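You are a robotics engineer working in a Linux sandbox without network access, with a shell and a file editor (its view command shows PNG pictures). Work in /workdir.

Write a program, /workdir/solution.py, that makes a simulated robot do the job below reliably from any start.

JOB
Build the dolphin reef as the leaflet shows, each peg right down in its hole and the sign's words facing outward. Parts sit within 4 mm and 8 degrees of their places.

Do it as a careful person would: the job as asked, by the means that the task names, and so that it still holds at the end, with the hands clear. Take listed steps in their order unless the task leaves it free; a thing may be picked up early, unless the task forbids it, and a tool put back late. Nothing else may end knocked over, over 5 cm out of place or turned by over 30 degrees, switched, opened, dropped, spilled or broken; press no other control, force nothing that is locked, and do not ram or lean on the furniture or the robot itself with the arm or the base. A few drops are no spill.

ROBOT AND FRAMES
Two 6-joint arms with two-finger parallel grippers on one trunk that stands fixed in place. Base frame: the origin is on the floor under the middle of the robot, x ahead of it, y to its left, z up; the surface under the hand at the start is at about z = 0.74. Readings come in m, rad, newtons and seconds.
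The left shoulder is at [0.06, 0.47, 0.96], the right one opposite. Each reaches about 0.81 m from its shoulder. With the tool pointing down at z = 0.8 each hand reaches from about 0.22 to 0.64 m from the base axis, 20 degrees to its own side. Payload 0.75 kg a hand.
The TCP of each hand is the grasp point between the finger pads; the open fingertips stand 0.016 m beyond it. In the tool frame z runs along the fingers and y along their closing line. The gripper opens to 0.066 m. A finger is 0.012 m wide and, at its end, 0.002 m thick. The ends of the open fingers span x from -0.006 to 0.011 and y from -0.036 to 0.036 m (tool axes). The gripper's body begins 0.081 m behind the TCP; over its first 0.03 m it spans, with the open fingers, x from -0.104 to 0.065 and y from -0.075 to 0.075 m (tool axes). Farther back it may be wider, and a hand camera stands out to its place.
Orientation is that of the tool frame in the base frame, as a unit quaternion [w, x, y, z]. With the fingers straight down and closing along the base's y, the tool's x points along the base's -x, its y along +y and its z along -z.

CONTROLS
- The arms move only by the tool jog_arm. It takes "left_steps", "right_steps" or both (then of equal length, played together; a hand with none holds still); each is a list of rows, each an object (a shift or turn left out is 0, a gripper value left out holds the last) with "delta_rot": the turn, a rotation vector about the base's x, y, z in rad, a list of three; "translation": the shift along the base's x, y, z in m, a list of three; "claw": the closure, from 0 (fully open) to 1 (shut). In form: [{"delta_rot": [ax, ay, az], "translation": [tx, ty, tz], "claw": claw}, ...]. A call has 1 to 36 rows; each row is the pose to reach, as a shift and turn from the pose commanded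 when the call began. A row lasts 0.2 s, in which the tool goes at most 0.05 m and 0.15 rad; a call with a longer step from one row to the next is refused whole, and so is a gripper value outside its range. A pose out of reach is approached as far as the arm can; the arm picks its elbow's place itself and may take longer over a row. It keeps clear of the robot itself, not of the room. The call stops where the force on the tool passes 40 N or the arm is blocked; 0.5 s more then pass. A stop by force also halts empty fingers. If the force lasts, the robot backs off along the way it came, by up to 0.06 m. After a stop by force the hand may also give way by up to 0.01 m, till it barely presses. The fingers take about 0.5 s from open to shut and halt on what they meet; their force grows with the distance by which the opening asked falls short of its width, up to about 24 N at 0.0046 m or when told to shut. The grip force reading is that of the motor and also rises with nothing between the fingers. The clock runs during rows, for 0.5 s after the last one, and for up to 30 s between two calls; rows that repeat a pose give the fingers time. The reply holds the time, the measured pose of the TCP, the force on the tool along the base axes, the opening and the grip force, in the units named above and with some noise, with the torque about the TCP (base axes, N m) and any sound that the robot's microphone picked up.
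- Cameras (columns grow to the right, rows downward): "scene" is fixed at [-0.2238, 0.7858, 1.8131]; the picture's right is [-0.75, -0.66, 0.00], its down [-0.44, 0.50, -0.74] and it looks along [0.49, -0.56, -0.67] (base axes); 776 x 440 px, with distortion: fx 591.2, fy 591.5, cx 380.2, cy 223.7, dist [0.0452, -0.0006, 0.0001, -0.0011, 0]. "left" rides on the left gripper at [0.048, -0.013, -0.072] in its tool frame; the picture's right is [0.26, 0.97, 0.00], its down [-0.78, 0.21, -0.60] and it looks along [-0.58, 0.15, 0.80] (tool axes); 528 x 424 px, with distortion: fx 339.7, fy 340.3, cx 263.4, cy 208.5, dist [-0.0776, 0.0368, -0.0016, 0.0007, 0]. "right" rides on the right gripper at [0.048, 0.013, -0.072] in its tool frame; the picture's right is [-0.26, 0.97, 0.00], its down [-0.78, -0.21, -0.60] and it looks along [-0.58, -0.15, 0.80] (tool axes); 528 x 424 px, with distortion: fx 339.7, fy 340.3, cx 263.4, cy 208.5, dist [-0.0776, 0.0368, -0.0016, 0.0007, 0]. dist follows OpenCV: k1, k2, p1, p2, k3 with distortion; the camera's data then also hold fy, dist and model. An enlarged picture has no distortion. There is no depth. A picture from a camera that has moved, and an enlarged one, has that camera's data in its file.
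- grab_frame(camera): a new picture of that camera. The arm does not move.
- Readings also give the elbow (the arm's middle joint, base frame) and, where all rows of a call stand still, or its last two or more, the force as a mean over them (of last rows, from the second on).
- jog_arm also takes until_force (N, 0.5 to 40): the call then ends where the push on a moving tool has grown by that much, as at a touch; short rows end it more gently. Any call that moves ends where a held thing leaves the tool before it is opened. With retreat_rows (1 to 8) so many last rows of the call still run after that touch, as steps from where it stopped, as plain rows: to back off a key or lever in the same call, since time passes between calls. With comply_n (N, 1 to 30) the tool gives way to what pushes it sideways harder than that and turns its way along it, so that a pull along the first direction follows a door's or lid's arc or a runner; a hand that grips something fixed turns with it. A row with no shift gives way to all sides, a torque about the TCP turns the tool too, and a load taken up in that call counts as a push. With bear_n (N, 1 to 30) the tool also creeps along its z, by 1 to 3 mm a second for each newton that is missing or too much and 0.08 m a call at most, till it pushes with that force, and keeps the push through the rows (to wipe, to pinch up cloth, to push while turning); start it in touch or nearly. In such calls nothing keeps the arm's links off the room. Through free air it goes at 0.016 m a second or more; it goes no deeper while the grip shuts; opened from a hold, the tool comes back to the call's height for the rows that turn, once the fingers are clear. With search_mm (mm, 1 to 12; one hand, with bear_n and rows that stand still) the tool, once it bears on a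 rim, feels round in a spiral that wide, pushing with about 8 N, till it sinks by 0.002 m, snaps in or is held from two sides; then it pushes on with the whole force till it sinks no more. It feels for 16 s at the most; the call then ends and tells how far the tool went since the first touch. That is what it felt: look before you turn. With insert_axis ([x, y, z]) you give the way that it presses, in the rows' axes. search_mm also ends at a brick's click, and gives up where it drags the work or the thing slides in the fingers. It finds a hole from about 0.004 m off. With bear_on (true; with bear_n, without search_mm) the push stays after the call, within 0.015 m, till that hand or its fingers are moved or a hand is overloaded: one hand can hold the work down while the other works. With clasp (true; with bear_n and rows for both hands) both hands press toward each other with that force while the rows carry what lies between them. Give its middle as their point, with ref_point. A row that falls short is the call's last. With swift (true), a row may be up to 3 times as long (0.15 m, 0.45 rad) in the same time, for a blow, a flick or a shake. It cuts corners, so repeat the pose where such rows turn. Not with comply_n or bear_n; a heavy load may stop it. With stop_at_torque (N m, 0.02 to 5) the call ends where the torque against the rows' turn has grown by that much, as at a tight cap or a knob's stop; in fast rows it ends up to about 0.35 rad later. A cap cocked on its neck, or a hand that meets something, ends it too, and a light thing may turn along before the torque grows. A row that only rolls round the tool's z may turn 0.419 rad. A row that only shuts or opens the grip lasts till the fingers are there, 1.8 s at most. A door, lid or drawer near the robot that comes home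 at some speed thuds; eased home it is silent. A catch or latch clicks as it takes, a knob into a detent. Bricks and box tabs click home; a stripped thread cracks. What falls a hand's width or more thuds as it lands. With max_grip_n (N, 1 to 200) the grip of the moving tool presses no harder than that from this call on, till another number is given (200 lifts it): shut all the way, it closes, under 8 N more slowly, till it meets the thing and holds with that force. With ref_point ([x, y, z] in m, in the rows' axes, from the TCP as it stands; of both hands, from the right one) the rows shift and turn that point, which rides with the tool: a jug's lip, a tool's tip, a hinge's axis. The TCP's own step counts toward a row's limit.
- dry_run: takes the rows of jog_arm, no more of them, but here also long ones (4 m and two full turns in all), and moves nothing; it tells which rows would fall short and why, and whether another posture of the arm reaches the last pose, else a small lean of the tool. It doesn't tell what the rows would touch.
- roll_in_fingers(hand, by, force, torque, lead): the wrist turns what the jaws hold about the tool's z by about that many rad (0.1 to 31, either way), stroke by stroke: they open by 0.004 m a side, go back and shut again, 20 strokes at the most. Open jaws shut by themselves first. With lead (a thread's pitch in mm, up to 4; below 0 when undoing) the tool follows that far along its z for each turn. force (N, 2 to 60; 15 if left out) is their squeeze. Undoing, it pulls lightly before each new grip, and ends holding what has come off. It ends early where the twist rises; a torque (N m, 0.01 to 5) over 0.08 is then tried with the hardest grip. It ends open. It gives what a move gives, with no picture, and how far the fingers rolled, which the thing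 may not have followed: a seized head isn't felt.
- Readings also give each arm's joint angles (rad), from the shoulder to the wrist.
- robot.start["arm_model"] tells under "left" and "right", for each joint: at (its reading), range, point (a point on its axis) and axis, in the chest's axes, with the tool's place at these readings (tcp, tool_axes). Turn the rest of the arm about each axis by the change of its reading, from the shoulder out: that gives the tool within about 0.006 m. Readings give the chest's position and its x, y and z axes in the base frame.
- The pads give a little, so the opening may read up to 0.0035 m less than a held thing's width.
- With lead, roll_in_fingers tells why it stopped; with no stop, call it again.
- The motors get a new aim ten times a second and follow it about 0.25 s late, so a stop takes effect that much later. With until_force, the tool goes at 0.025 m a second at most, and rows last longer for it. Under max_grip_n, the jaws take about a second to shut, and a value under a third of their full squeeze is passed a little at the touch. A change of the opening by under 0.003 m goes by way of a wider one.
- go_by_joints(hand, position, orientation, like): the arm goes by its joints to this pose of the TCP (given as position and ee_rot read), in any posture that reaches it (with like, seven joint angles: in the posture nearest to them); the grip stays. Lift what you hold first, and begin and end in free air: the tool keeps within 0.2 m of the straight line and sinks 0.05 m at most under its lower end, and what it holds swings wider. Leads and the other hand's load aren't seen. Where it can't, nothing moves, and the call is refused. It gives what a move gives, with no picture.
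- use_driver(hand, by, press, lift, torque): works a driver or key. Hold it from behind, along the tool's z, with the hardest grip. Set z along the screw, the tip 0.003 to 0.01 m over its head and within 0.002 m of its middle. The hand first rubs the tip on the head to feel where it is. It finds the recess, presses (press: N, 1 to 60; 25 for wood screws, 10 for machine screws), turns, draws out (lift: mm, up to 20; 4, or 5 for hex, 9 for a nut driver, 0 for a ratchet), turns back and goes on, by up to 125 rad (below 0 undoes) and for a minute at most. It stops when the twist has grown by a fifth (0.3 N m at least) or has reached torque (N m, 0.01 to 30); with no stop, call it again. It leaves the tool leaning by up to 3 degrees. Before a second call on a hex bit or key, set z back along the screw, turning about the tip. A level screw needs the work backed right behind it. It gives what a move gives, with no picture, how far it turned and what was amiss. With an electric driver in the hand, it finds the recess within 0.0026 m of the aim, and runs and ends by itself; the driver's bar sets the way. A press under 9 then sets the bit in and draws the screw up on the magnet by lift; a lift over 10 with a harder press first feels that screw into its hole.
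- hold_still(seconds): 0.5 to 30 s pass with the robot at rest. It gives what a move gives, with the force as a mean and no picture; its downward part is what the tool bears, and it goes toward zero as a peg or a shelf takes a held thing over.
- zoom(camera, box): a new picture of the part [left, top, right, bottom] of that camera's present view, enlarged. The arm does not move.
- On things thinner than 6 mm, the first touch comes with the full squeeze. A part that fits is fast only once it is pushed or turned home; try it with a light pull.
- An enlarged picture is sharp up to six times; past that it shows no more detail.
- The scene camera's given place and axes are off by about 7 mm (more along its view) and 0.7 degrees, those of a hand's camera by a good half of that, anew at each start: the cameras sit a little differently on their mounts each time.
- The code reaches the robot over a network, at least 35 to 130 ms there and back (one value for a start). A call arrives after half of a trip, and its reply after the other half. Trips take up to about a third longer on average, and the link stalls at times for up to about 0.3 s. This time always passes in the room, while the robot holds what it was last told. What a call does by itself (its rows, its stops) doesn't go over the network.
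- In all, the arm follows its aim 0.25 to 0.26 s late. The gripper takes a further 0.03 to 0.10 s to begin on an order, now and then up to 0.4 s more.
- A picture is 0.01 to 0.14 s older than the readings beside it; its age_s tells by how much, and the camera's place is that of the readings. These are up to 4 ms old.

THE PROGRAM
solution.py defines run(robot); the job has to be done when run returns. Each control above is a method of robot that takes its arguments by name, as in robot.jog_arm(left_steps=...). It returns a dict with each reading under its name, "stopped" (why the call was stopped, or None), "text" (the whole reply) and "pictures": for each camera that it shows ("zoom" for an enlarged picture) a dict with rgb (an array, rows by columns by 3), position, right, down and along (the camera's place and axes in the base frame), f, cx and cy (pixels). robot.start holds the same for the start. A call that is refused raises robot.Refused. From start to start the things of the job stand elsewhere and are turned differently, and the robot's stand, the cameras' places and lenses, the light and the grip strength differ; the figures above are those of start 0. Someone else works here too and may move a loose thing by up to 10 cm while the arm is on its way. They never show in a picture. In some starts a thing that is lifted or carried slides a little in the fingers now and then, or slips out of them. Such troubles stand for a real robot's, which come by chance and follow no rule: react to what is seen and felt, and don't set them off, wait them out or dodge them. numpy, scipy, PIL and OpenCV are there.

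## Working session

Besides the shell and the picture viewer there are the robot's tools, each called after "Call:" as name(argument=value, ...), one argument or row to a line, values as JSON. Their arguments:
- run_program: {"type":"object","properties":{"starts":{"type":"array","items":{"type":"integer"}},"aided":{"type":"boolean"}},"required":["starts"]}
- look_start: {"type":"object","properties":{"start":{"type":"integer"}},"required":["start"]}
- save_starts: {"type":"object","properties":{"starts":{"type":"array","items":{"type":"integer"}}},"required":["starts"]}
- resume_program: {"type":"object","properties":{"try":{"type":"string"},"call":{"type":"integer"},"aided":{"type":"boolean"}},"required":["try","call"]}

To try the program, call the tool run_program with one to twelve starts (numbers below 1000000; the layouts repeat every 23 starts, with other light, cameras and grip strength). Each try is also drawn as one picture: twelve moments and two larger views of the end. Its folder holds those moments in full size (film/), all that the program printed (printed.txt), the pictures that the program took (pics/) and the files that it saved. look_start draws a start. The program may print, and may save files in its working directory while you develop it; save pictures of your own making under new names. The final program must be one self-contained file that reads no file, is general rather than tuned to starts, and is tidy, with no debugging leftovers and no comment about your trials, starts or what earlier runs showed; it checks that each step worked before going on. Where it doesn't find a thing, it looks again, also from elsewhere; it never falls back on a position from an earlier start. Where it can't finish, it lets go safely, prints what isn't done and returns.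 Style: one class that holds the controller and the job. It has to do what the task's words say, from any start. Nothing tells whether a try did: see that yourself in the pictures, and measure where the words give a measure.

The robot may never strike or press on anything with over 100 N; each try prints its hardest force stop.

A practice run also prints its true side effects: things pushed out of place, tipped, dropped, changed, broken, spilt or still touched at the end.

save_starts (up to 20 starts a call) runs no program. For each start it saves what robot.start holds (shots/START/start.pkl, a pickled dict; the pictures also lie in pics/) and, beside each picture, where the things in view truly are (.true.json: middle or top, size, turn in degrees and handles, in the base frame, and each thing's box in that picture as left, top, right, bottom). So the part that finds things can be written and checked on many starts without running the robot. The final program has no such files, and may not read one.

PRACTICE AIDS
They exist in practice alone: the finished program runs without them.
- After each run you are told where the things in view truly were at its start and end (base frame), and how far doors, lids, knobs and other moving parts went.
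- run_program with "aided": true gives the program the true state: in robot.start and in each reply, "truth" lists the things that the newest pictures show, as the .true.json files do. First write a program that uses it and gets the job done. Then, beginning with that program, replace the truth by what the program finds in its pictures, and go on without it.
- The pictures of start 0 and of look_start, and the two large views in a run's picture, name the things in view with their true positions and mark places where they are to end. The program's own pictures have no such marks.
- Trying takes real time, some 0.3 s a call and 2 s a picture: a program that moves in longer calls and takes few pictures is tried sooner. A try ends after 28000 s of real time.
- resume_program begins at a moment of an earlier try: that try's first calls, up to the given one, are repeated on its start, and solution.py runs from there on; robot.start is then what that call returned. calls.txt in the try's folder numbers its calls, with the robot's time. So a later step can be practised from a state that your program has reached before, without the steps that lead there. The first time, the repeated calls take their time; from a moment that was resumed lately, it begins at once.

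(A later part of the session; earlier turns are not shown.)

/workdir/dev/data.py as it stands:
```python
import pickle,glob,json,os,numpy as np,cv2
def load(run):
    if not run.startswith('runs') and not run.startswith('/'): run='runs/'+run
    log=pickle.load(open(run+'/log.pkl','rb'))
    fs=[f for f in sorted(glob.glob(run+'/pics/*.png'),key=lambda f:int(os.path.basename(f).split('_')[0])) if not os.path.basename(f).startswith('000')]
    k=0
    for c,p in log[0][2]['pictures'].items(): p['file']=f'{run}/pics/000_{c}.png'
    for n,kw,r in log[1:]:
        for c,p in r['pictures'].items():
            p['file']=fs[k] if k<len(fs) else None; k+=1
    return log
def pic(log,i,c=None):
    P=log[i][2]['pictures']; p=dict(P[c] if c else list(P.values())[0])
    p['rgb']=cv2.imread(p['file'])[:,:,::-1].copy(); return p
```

View /workdir/tmp/m.png

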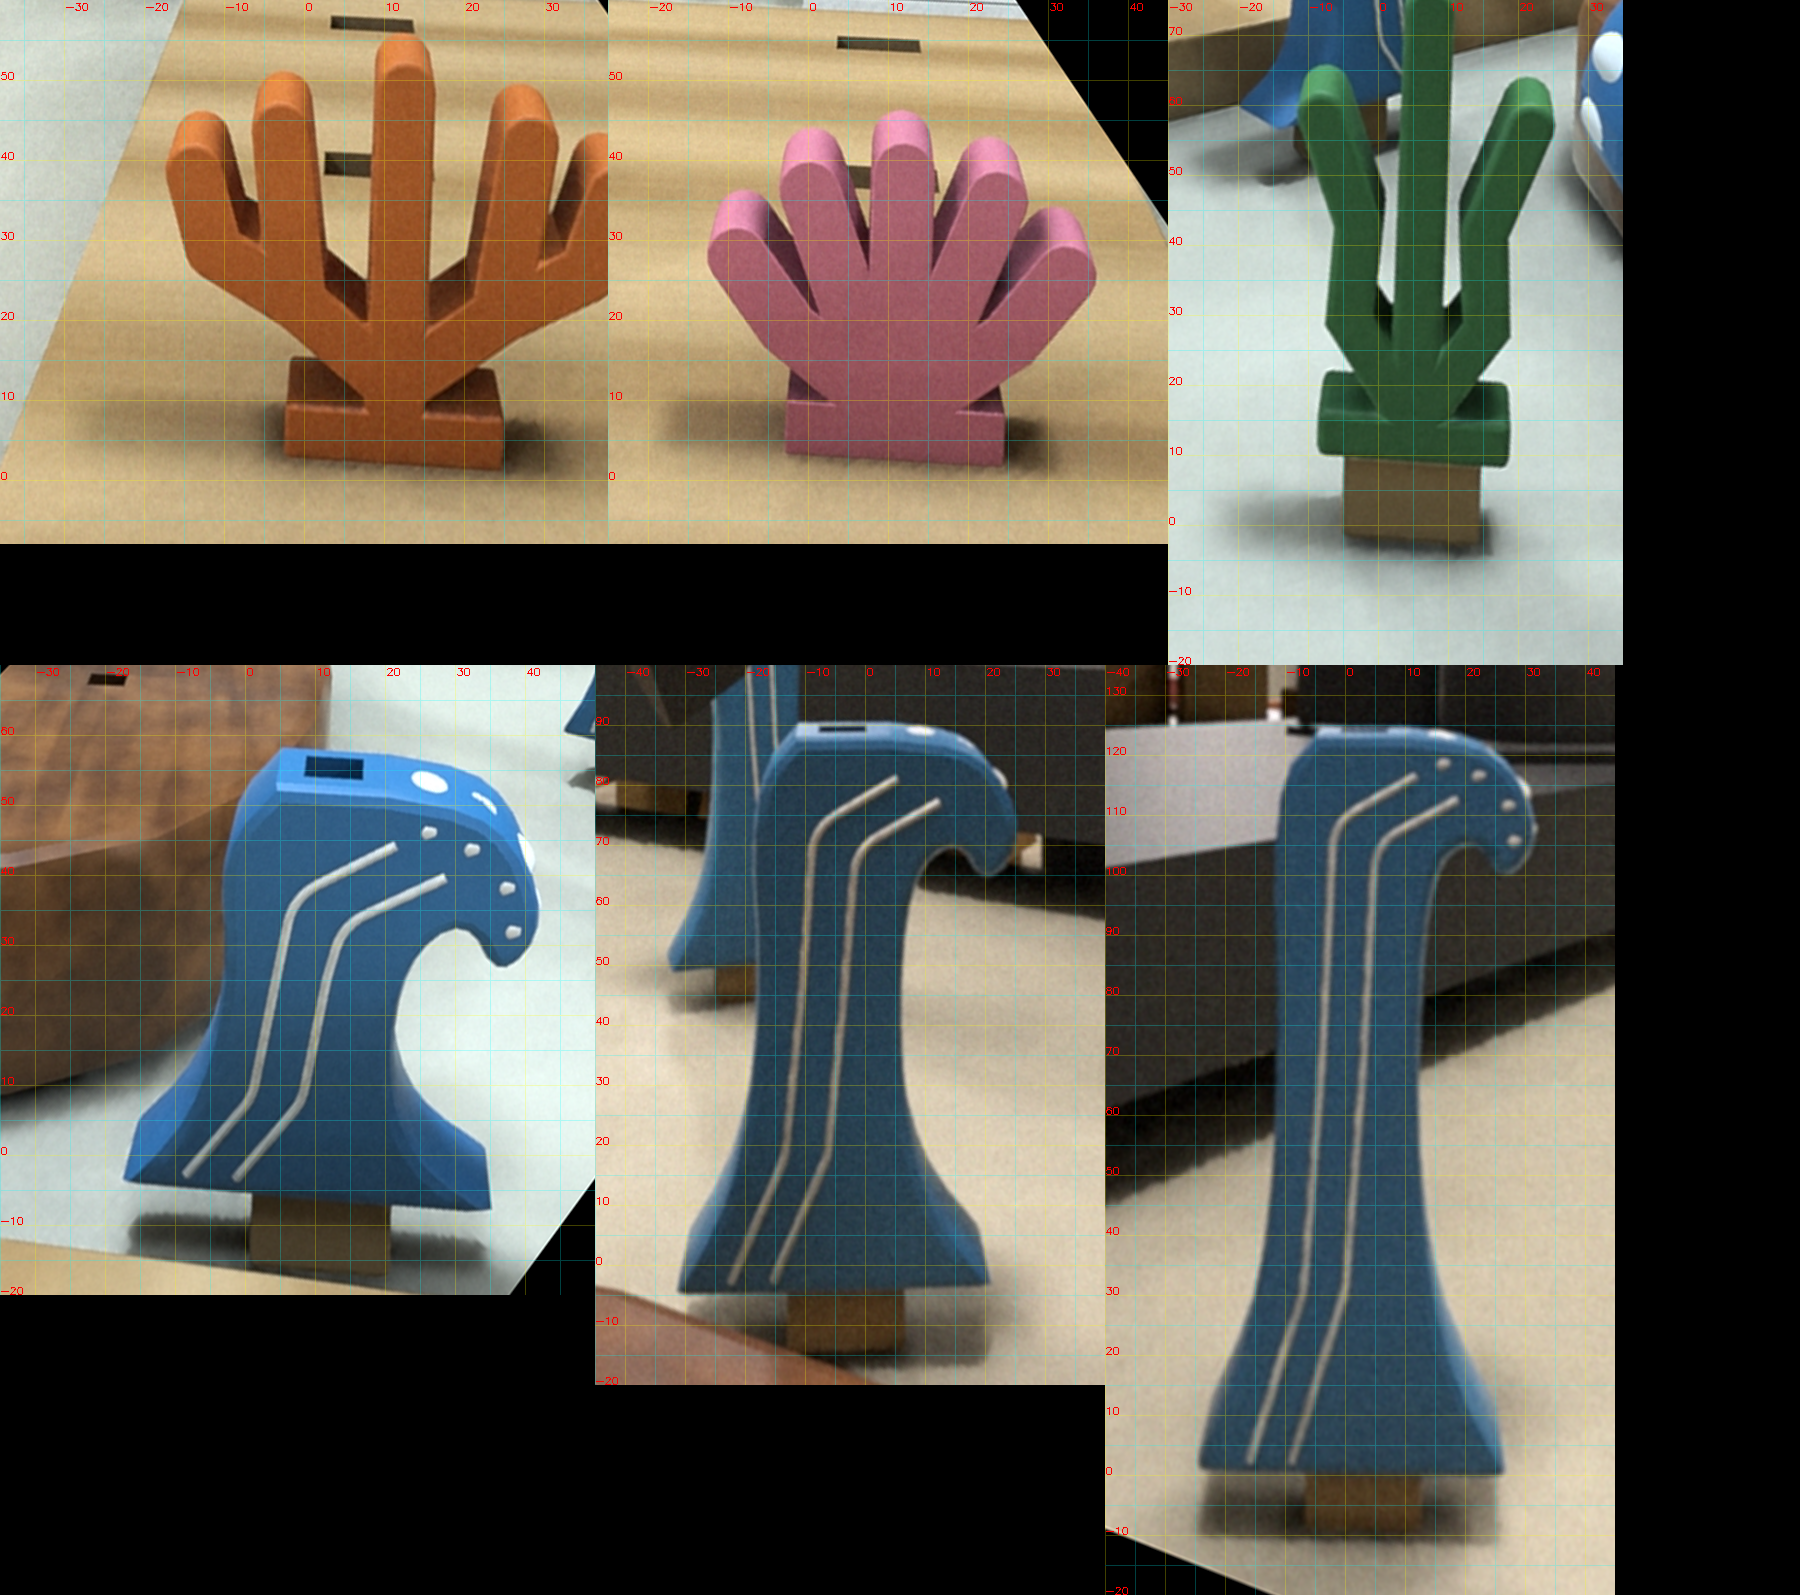

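View /workdir/tmp/m2.png

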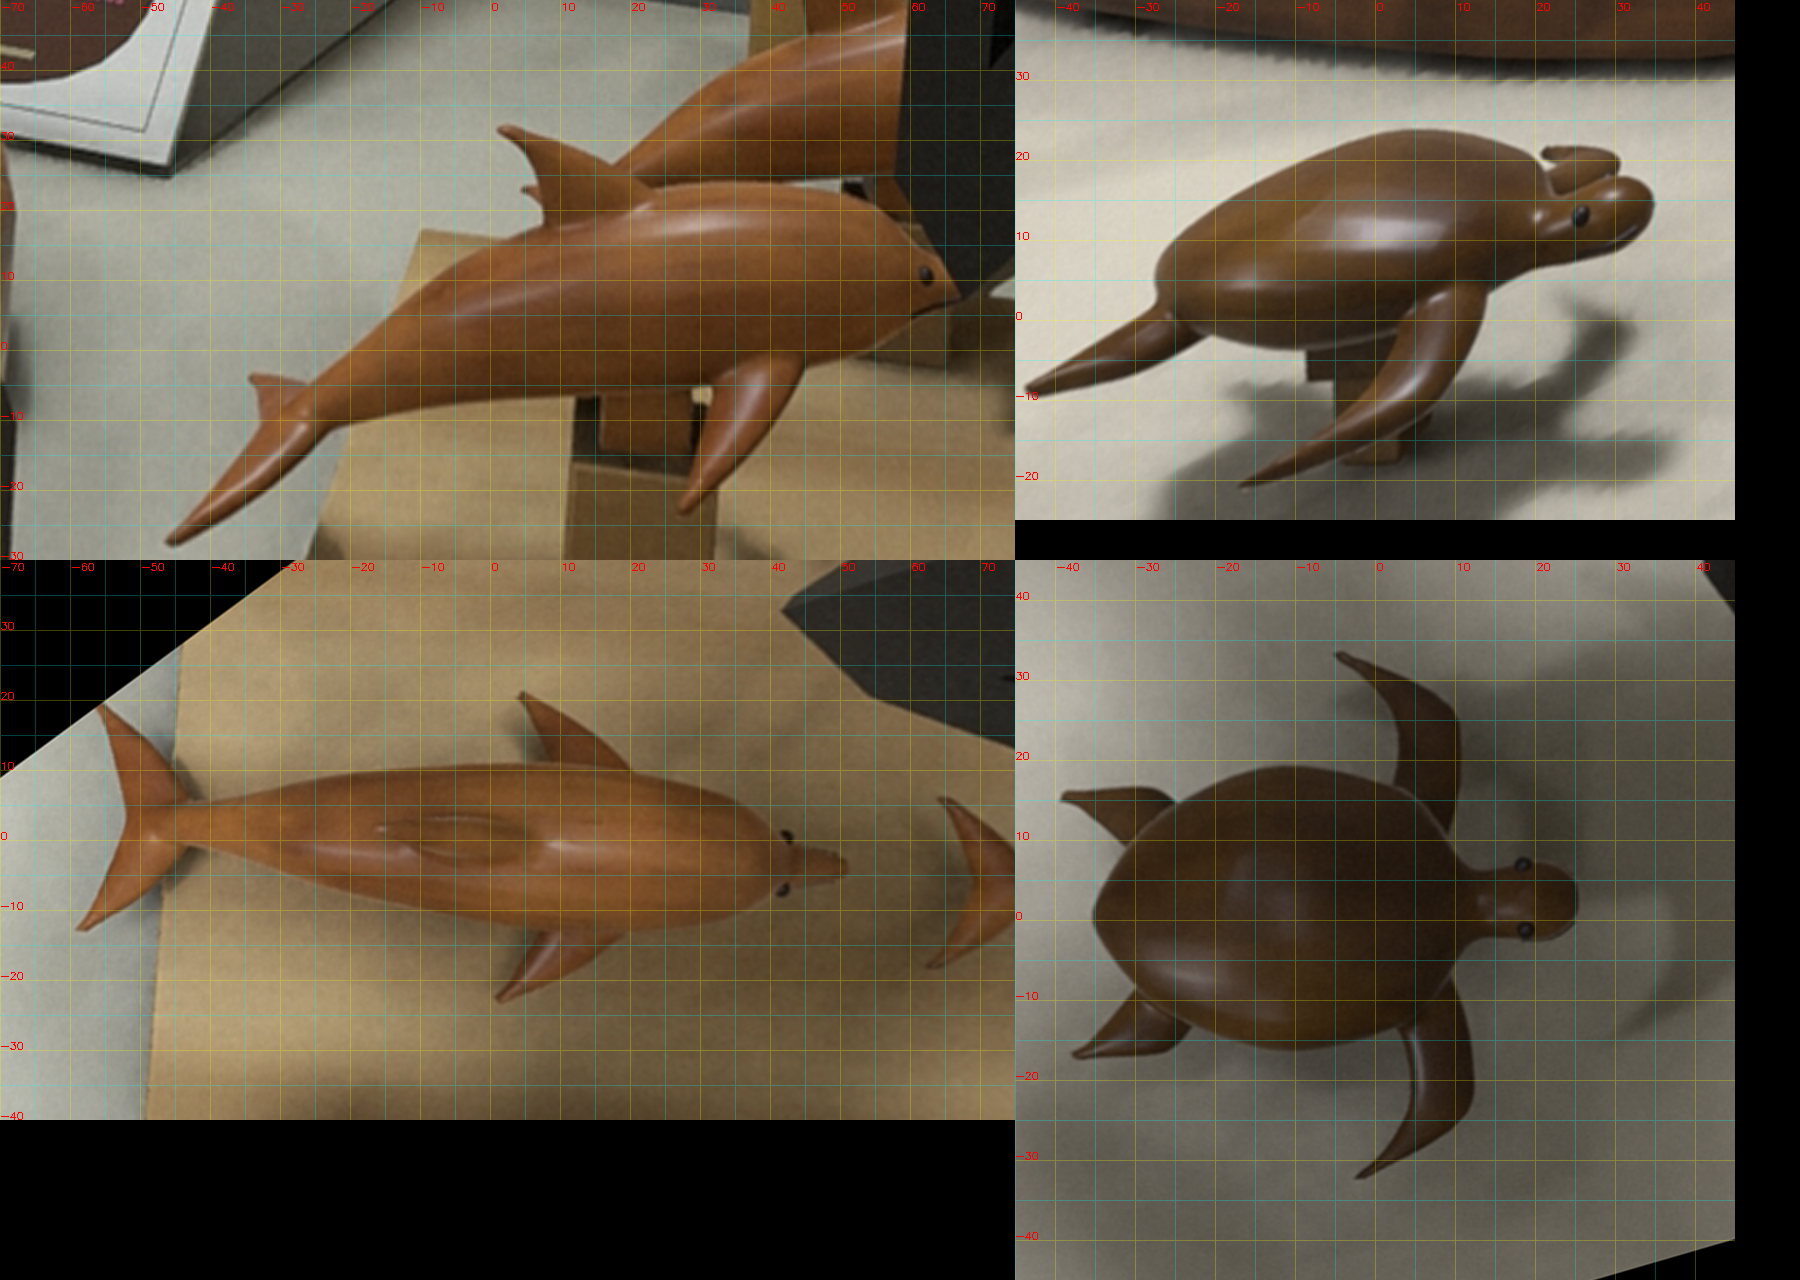

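```bash
cd /workdir; mkdir -p src; cat > src/a_geom.py <<'EOF'
import itertools
from types import SimpleNamespace

import cv2
import numpy as np
from scipy.spatial import ConvexHull
from scipy.spatial.transform import Rotation

MM, DEG = 0.001, np.pi / 180
UP = np.array([0.0, 0.0, 1.0])


# ---------------------------------------------------------------- poses

def rx(a):
    c, s = np.cos(a), np.sin(a)
    return np.array([[1, 0, 0], [0, c, -s], [0, s, c]])


def ry(a):
    c, s = np.cos(a), np.sin(a)
    return np.array([[c, 0, s], [0, 1, 0], [-s, 0, c]])


def rz(a):
    c, s = np.cos(a), np.sin(a)
    return np.array([[c, -s, 0], [s, c, 0], [0, 0, 1]])


def rot(vector):
    return cv2.Rodrigues(np.array(vector, float))[0]


def rotvec(R):
    return Rotation.from_matrix(R).as_rotvec()


def norm(v):
    return np.sqrt(np.square(v).sum(-1))


def unit(v):
    v = np.asarray(v, float)
    return v / (norm(v)[..., None] + 1e-12)


def pose(R=None, p=(0, 0, 0)):
    T = np.eye(4)
    T[:3, 3] = p
    if R is not None:
        T[:3, :3] = R
    return T


def shift(x, y, z):
    return pose(None, (x, y, z))


def inv(T):
    return pose(T[:3, :3].T, -T[:3, :3].T @ T[:3, 3])


def apply(T, points):
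    return np.asarray(points) @ T[:3, :3].T + T[:3, 3]


def from_twist(twist):
    """The pose of a twist (shift, rotation vector)."""
    return pose(rot(twist[3:]), twist[:3])


def to_twist(T):
    return np.concatenate([T[:3, 3], rotvec(T[:3, :3])])


def adjoint(T):
    """Carries a small twist from the frame T into T's parent frame."""
    (x, y, z), R = T[:3, 3], T[:3, :3]
    A = np.zeros((6, 6))
    A[:3, :3] = A[3:, 3:] = R
    A[:3, 3:] = np.array([[0, -z, y], [z, 0, -x], [-y, x, 0]]) @ R
    return A


# ---------------------------------------------------------------- solids

def make_solid(pieces, marks=()):
    """A body of convex pieces (points in mm, paint) and surface marks (polygon, facing, paint)."""
    verts, planes, spans, edges = [], [], [], []
    for points, paint in pieces:
        points, first = np.asarray(points, float) * MM, len(verts)
        hull = ConvexHull(points)
        for a, (face, beside) in enumerate(zip(hull.simplices, hull.neighbors)):
            for k, b in enumerate(beside):
                na, nb = hull.equations[a, :3], hull.equations[b, :3]
                if a < b and na @ nb < 1 - 1e-9:
                    edges.append((first + face[k - 1], first + face[k - 2], na, nb, na + nb, paint, False))
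        planes.append(np.unique(hull.equations.round(7), axis=0))
        spans.append(slice(first, first + len(points)))
        verts.extend(points)
    for polygon, facing, paint in marks:
        polygon, first = np.asarray(polygon, float) * MM, len(verts)
        for a in range(len(polygon)):
            b = (a + 1) % len(polygon)
            out = np.cross(polygon[b] - polygon[a], facing)
            out *= np.sign(out @ (polygon[a] - polygon.mean(0)))
            if norm(out) > 3 * MM:
                edges.append((first + a, first + b, facing, facing, out, paint, True))
        verts.extend(polygon)
    verts = np.array(verts)
    centres = np.array([(verts[s].min(0) + verts[s].max(0)) / 2 for s in spans])
    centre = (verts.min(0) + verts.max(0)) / 2
    start, end, face_a, face_b, outward, paint, is_mark = map(np.array, zip(*edges))
    return SimpleNamespace(
        verts=verts, planes=planes, spans=spans, centres=centres, centre=centre,
        radii=np.array([norm(verts[s] - c).max() for s, c in zip(spans, centres)]),
        radius=norm(verts - centre).max(), start=start, end=end, face_a=face_a, face_b=face_b,
        outward=outward, paint=paint, is_mark=is_mark, piece_paints=[p for _, p in pieces])


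def ray_depths(solid, eye, rays, grow=0.0):
    """How far each unit ray from the eye runs till it enters the solid (inf where it misses)."""
    depth = np.full(len(rays), np.inf)
    offsets = solid.centres - eye
    along = rays @ offsets.T
    reach = solid.radii + 2 * max(grow, 0)
    near = (np.square(offsets).sum(1) - along ** 2 < reach ** 2) & (along > -reach)
    for k in np.flatnonzero(near.any(0)):
        rows, planes = np.flatnonzero(near[:, k]), solid.planes[k]
        slope = rays[rows] @ planes[:, :3].T + 1e-13
        t = (grow - planes[:, 3] - planes[:, :3] @ eye) / slope
        enter = np.where(slope < 0, t, 0).max(1)
        leave = np.where(slope > 0, t, np.inf).min(1)
        depth[rows] = np.minimum(depth[rows], np.where(enter < leave, enter, np.inf))
    return depth


def outline(solid, eye, spacing):
    """Points of the silhouette and the marks as seen from the eye: place, outward normal, edge."""
    a, b = solid.verts[solid.start], solid.verts[solid.end]
    sight = unit(eye - a)
    front_a, front_b = (solid.face_a * sight).sum(1), (solid.face_b * sight).sum(1)
    edges = np.flatnonzero(np.where(solid.is_mark, front_a > 0.2, front_a * front_b < 0))
    lengths = norm(np.cross(b[edges] - a[edges], sight[edges])) * np.where(solid.paint[edges] == "hole", 2.5, 1)
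    ends = np.cumsum(lengths)
    stops = np.arange(spacing / 2, lengths.sum(), spacing)
    k = np.minimum(np.searchsorted(ends, stops), len(edges) - 1)
    edge, share = edges[k], 1 - (ends[k] - stops) / lengths[k]
    points = a[edge] + share[:, None] * (b[edge] - a[edge])
    normals = unit(np.cross(b[edge] - a[edge], points - eye))
    normals *= np.sign((normals * solid.outward[edge]).sum(1))[:, None]
    depth = ray_depths(solid, eye, unit(points + 0.25 * MM * normals - eye))
    keep = np.where(solid.is_mark[edge], depth > norm(points - eye) - 2.5 * MM, np.isinf(depth))
    return points[keep], normals[keep], edge[keep]


def block(x, y, z, bevel=0.0):
    """Corner points of a box between the given limits, its edges bevelled."""
    limits = np.array([x, y, z], float)
    signs = np.array(list(itertools.product((-1, 1), repeat=3)))
    centre, half = limits.mean(1), np.ptp(limits, axis=1) / 2
    if not bevel:
        return centre + signs * half
    return np.vstack([centre + signs * (half - bevel * (1 - axis)) for axis in np.eye(3)])


def rectangle(x, y, z, length, width):
    return [(x + i * length / 2, y + j * width / 2, z) for i, j in ((-1, -1), (1, -1), (1, 1), (-1, 1))]


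def slab(points, inward, half, bevel):
    """Points (x, z) of a plate's outline, drawn out to both of its bevelled faces."""
    rings = [(points, half - bevel), (points + bevel * inward, half)]
    return np.array([[(x, side * y, z) for x, z in ring] for ring, y in rings for side in (-1, 1)])


def peg(length, width):
    return block((-length / 2, length / 2), (-width / 2, width / 2), (-13, 2), 0.8)


def loft(sections, chord, corners=14):
    """Pieces of a tapering body through sections (x, y, z, half chord, half thickness)."""
    sections = np.asarray(sections, float)
    angles = np.arange(corners) * 2 * np.pi / corners
    rings = []
    for (*centre, a, b), tangent in zip(sections, np.gradient(sections[:, :3], axis=0)):
        across = unit(np.cross(tangent, chord))
        rings.append(centre + a * np.outer(np.cos(angles), unit(chord)) + b * np.outer(np.sin(angles), across))
    return [np.vstack(pair) for pair in zip(rings, rings[1:])]


def both_sides(pieces):
    return pieces + [p * (1, -1, 1) for p in pieces]


def wave_shape(height, back, front, stripe, bevel, socket):
    """A wave between its back and front outlines, with two stripes and a socket on top."""
    sides = []
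    for line, turn in ((np.array(back, float), 1), (np.array(front, float), -1)):
        tangent = unit(np.gradient(line, axis=0))
        inward = turn * np.column_stack([tangent[:, 1], -tangent[:, 0]])
        inward[0] = (turn * 0.3, 0)
        sides.append(slab(line, inward, 9, bevel))
    rings = np.concatenate(sides).transpose(1, 0, 2)
    pieces = [(np.vstack(pair), "blue") for pair in zip(rings, rings[1:])] + [(peg(20, 10), "peg")]
    marks = [(rectangle(socket[0], 0, height, socket[1], socket[1]), UP, "hole")]
    line = np.array(stripe, float).reshape(2, -1, 2)
    for a, b in zip(line[:, :-1].reshape(-1, 2), line[:, 1:].reshape(-1, 2)):
        along = unit(b - a)
        wide, a, b = 0.6 * np.array([along[1], -along[0]]), a + 2 * along, b - 2 * along
        for side in (-1, 1):
            corners = [(x, side * 9.1, z) for x, z in (a - wide, a + wide, b + wide, b - wide)]
            marks.append((corners, np.array([0.0, side, 0.0]), "stripe"))
    return pieces, marks


def plant_shape(paint, foot, bevel, branches):
    """A flat plant: a foot and mirrored branches through points (x, z, radius)."""
    circle = np.array([(np.cos(a), np.sin(a)) for a in np.arange(12) * np.pi / 6])
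    pieces = [block((-foot[0], foot[0]), (-6, 6), (0, foot[1]), bevel)]
    for branch in branches:
        discs = [slab((x, z) + r * circle, -circle, 6, bevel).reshape(-1, 3) for x, z, r in branch]
        limbs = [np.vstack(pair) for pair in zip(discs, discs[1:])]
        pieces += limbs + [p * (-1, 1, 1) for p in limbs if branch[-1][0] > 2]
    return [(p, paint) for p in pieces] + [(peg(20, 10), "peg")], []


def dolphin_shape(scale, offset, collar, body, fin, flipper, fluke, chords):
    pieces = loft(body, (0, 1, 0), 20) + loft(fin, (1, 0, 0), 10)
    pieces += both_sides(loft(flipper, (1, *chords[0]), 10) + loft(fluke, (1, *chords[1]), 10))
    pieces = [scale * p + (offset[0], 0, offset[1]) for p in pieces]
    pieces.append(block((-collar[0], collar[0]), (-collar[1], collar[1]), (0, 12), 0.6))
    return [(p, "dolphin") for p in pieces] + [(peg(8, 8), "peg")], []


def turtle_shape(collar, shell, head, flipper, leg, chords):
    pieces = loft(shell, (0, 1, 0), 20) + loft(head, (0, 1, 0), 12)
    pieces += both_sides(loft(flipper, (1, *chords[0]), 10) + loft(leg, (1, *chords[1]), 10))
    pieces.append(block((-collar[0], collar[0]), (-collar[1], collar[1]), (0, 10), 0.6))
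    return [(p, "turtle") for p in pieces] + [(peg(8, 8), "peg")], []


def sign_shape(bevel):
    return [(block((-38, 38), (-4, 4), (0, 26), bevel), "sign"), (peg(40, 6), "peg")], []


def base_shape(rim, bevel, play, holes):
    rim = np.array(rim, float)
    tangent = unit(np.roll(rim, -1, 0) - np.roll(rim, 1, 0))
    inner = rim + bevel * np.column_stack([-tangent[:, 1], tangent[:, 0]])
    levels = ((inner, 0), (rim, -bevel), (rim, bevel - 42), (inner, -42))
    points = [(x, y, z) for ring, z in levels for x, y in ring]
    return [(points, "base")], [(rectangle(x, y, 0, a + play, b + play), UP, "hole") for x, y, a, b in holes]


def board_shape(play, holes, posts=(), post=(10, 10)):
    pieces = [block((-100, 100), (-115, 115), (-20, 0), 0.5)]
    pieces += [block((x - post[0], x + post[0]), (y - post[1], y + post[1]), (-1, 28), 0.5) for x, y in posts]
    marks = [(rectangle(x, y, 0, a + play, b + play), UP, "hole") for x, y, a, b in holes]
    marks += [(rectangle(x, y, 28, 8 + play, 8 + play), UP, "hole") for x, y in posts]
    return [(p, "board") for p in pieces], marks
EOF
cat > dev/params0.py <<'EOF'
import numpy as np, json
def crest(H):
    back=[(-13,H-14),(-11,H-6),(-7,H),(9,H),(17,H-1),(25,H-5),(30,H-11),(32,H-18),(30.5,H-23)]
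    front=[(16,H-23),(17,H-22),(18,H-21),(19,H-20.5),(20.5,H-20),(22.5,H-20.5),(24,H-22),(25.5,H-24),(27.5,H-25)]
    return back,front
P={}
b,f=crest(58); P['short']=dict(back=[(-26,0),(-21,7),(-16.5,15),(-14,23),(-13,33)]+b,front=[(26,0),(18,7),(12.5,15),(10.8,23),(12.5,30)]+f,stripe=[(-17.5,1.5),(-8.5,14),(-4,41),(10,50),(-10.5,1.5),(-1.5,14),(3,37),(17,46)],bevel=1.5,socket=(0,8.5))
b,f=crest(92); P['medium']=dict(back=[(-26,0),(-20.5,12),(-16,25),(-13.5,40),(-13,60)]+b,front=[(26,0),(19,12),(13.5,25),(11,40),(12.3,60)]+f,stripe=[(-17.5,1.5),(-8.5,22),(-4,75),(10,84),(-10.5,1.5),(-1.5,22),(3,71),(17,80)],bevel=1.5,socket=(0,8.5))
b,f=crest(125); P['tall']=dict(back=[(-26,0),(-20.5,16),(-16,34),(-13.5,54),(-13,75),(-13,95)]+b,front=[(26,0),(19,16),(13.5,34),(11,54),(11,75),(13,95)]+f,stripe=[(-17.5,1.5),(-8.5,30),(-4,108),(10,117),(-10.5,1.5),(-1.5,30),(3,104),(17,113)],bevel=1.5,socket=(0,8.5))
P['orange']=dict(foot=(13.6,6),bevel=0.6,branches=[[(0,5,3.6),(0,46,3.4)],[(1,9,3.3),(12,18,3.3),(23.5,25,3.4),(27,36.5,3.3)],[(12.5,20,3.6),(15,41,3.4)]])
P['pink']=dict(foot=(13.6,6),bevel=0.6,branches=[[(0,5,4),(0,37,3.7)],[(2,9,4),(11,34,3.7)],[(4,9,3.7),(13,15,3.7),(20.8,24.5,3.7)]])
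P['seaweed']=dict(foot=(13.6,6),bevel=1.3,branches=[[(0,5,3.5),(0,66,3.2)],[(2,6,3),(10,20,3),(10,33,3),(15.3,49.5,3)]])
P['sign']=dict(bevel=1.0)
P['dolphin']=dict(collar=(6.5,6.5),
 body=[(-53,0,-2,2.5,2),(-47,0,1,3,3.6),(-38,0,7,5.3,5.8),(-28,0,12.5,8.2,9.2),(-18,0,16.3,10,11.5),(-8,0,19,11.3,13.3),(2,0,21,11.9,14.3),(12,0,22.8,11.6,14),(21,0,24,10.8,12.6),(29,0,24.6,9.3,10.5),(36,0,25,6.3,6.5),(41,0,24,3,2.8),(48,0,23,1.7,1.4)],
 fin=[(-9,0,28,10,3.5),(-13,0,35,5.5,2.4),(-18,0,40,3.3,1.4),(-23.5,0,42.5,1,0.6)],
 flipper=[(16,8,14,7,3),(11,15,8,5.5,2.2),(6,20,3.5,3.3,1.4),(1.5,24.5,0,1,0.6)],
 fluke=[(-50,0,-1,5.5,2.2),(-53.5,6,-3,5,1.8),(-57.5,12,-5,3,1.2),(-61,18,-7,0.8,0.5)],chords=[(0,0.2),(0,0.4)])
P['dl']=dict(scale=1.257,offset=(0,-1.8)); P['dm']=dict(scale=1.0,offset=(0,0)); P['ds']=dict(scale=0.772,offset=(0,1.7))
P['turtle']=dict(collar=(6.5,6.5),shell=[(-27,0,10,3,1.5),(-24,0,11,8.5,4),(-18,0,12.5,14,6.8),(-10,0,14.5,17.5,8.5),(-2,0,16,18.5,9),(6,0,17,17,8.3),(13,0,17.5,14,6.5),(18,0,18,8.5,4.8),(20,0,18,5,4)],
 head=[(18,0,18,5,4),(23,0,18.5,4.3,3.8),(28,0,19.5,5,4.3),(32,0,20,4.2,3.6),(34.3,0,20,1.8,1.6)],
 flipper=[(14,10,15,4.5,2.8),(16,19,14,4.3,2.2),(15.5,25,12.5,3.8,1.7),(11.5,30.5,10.5,2.5,1.2),(5,35,8,0.8,0.5)],
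 leg=[(-17,10,9,4.5,2.2),(-23,14,7,4,1.8),(-32,17,4,0.8,0.5)],chords=[(0,0.15),(0.5,0.15)])
P['base']=dict(rim=[(168,22),(161,48),(144,70),(114,87),(75,96),(33,100),(-38,100),(-81,97),(-120,87),(-148,70),(-163,47),(-168,22),(-168,-20),(-163,-45),(-147,-68),(-119,-86),(-80,-97),(-35,-100.5),(30,-98),(70,-91),(108,-80),(138,-63),(156,-42),(165,-19)],bevel=2.5,play=0.5,
 holes=[(-131,-6),(-76,30),(-13,65),(67,58),(117,-9),(29,-9),(-63,-48),(39,-67)])
P['boardL']=dict(play=0.8,holes=[(-50,-85),(50,-85),(-50,0),(50,0),(-50,85),(50,85)])
P['boardR']=dict(play=0.8,holes=[(-59,-85),(59.5,-85)],posts=[(-2,90),(-53.5,5),(75,5)],post=(10,10))
json.dump(P,open('/workdir/dev/params.json','w'))
EOF
python3 dev/params0.py
cat > dev/col0.py <<'EOF'
import sys; sys.path.insert(0,'dev')
from rect import *
def white(rgb):
    c=cv2.blur(rgb,(5,5))[::4,::4].reshape(-1,3).astype(float); mx=c.max(1); s=(mx-c.min(1))/(mx+1)
    m=(s<0.36)&(mx>np.percentile(mx,50))&(mx<250); w=np.median(c[m]/c[m].mean(1)[:,None],0); return w
if __name__=='__main__':
  im=np.zeros((800,800,3),np.uint8)
  for s in [0,3,4,8,11,15,18,20]:
    R=f'runs/005_start{s}'; idx,T=pickle.load(open(R+'/idx.pkl','rb')); L=load(R)
    w=white(pic(L,0,'scene')['rgb']); print(s,w.round(2),[white(pic(L,idx[k])['rgb']).round(2) for k in('L','R')],white(pic(L,0,'left')['rgb']).round(2))
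    for k in ('L','R','base','pegged turtle'):
        c=cv2.blur(pic(L,idx[k])['rgb'],(3,3))[::3,::3].reshape(-1,3); l=np.log(c/w+6)
        a=l[:,0]-l[:,1]; b=l[:,1]-l[:,2]; im[np.clip(400-b*300,0,799).astype(int),np.clip(400+a*300,0,799).astype(int)]=c[:,::-1]
  for k in range(100,800,150): im[k,::4]=255; im[::4,k]=255
  cv2.imwrite('tmp/m.png',im)
EOF
python3 dev/col0.py
```

```text
0 [1.08 1.03 0.89] [array([1.08, 1.04, 0.88]), array([1.09, 1.04, 0.88])] [1.12 1.03 0.85]
3 [1.04 1.01 0.94] [array([1.04, 1.02, 0.94]), array([1.04, 1.02, 0.94])] [1.05 1.02 0.93]
4 [1.12 1.01 0.87] [array([1.11, 1.02, 0.87]), array([1.12, 1.02, 0.87])] [1.07 1.04 0.89]
8 [1.05 1.01 0.94] [array([1.05, 1.02, 0.93]), array([1.05, 1.02, 0.93])] [0.99 1.03 0.98]
11 [1.11 1.03 0.86] [array([1.11, 1.04, 0.85]), array([1.12, 1.04, 0.84])] [1.04 1.05 0.91]
15 [1.07 1.02 0.9 ] [array([1.07, 1.03, 0.89]), array([1.08, 1.03, 0.89])] [1.08 1.02 0.9 ]
18 [1.03 1.01 0.95] [array([1.03, 1.02, 0.95]), array([1.04, 1.02, 0.94])] [1.01 1.01 0.97]
20 [1.07 1.03 0.9 ] [array([1.07, 1.04, 0.89]), array([1.08, 1.04, 0.88])] [1.05 1.04 0.91]
```

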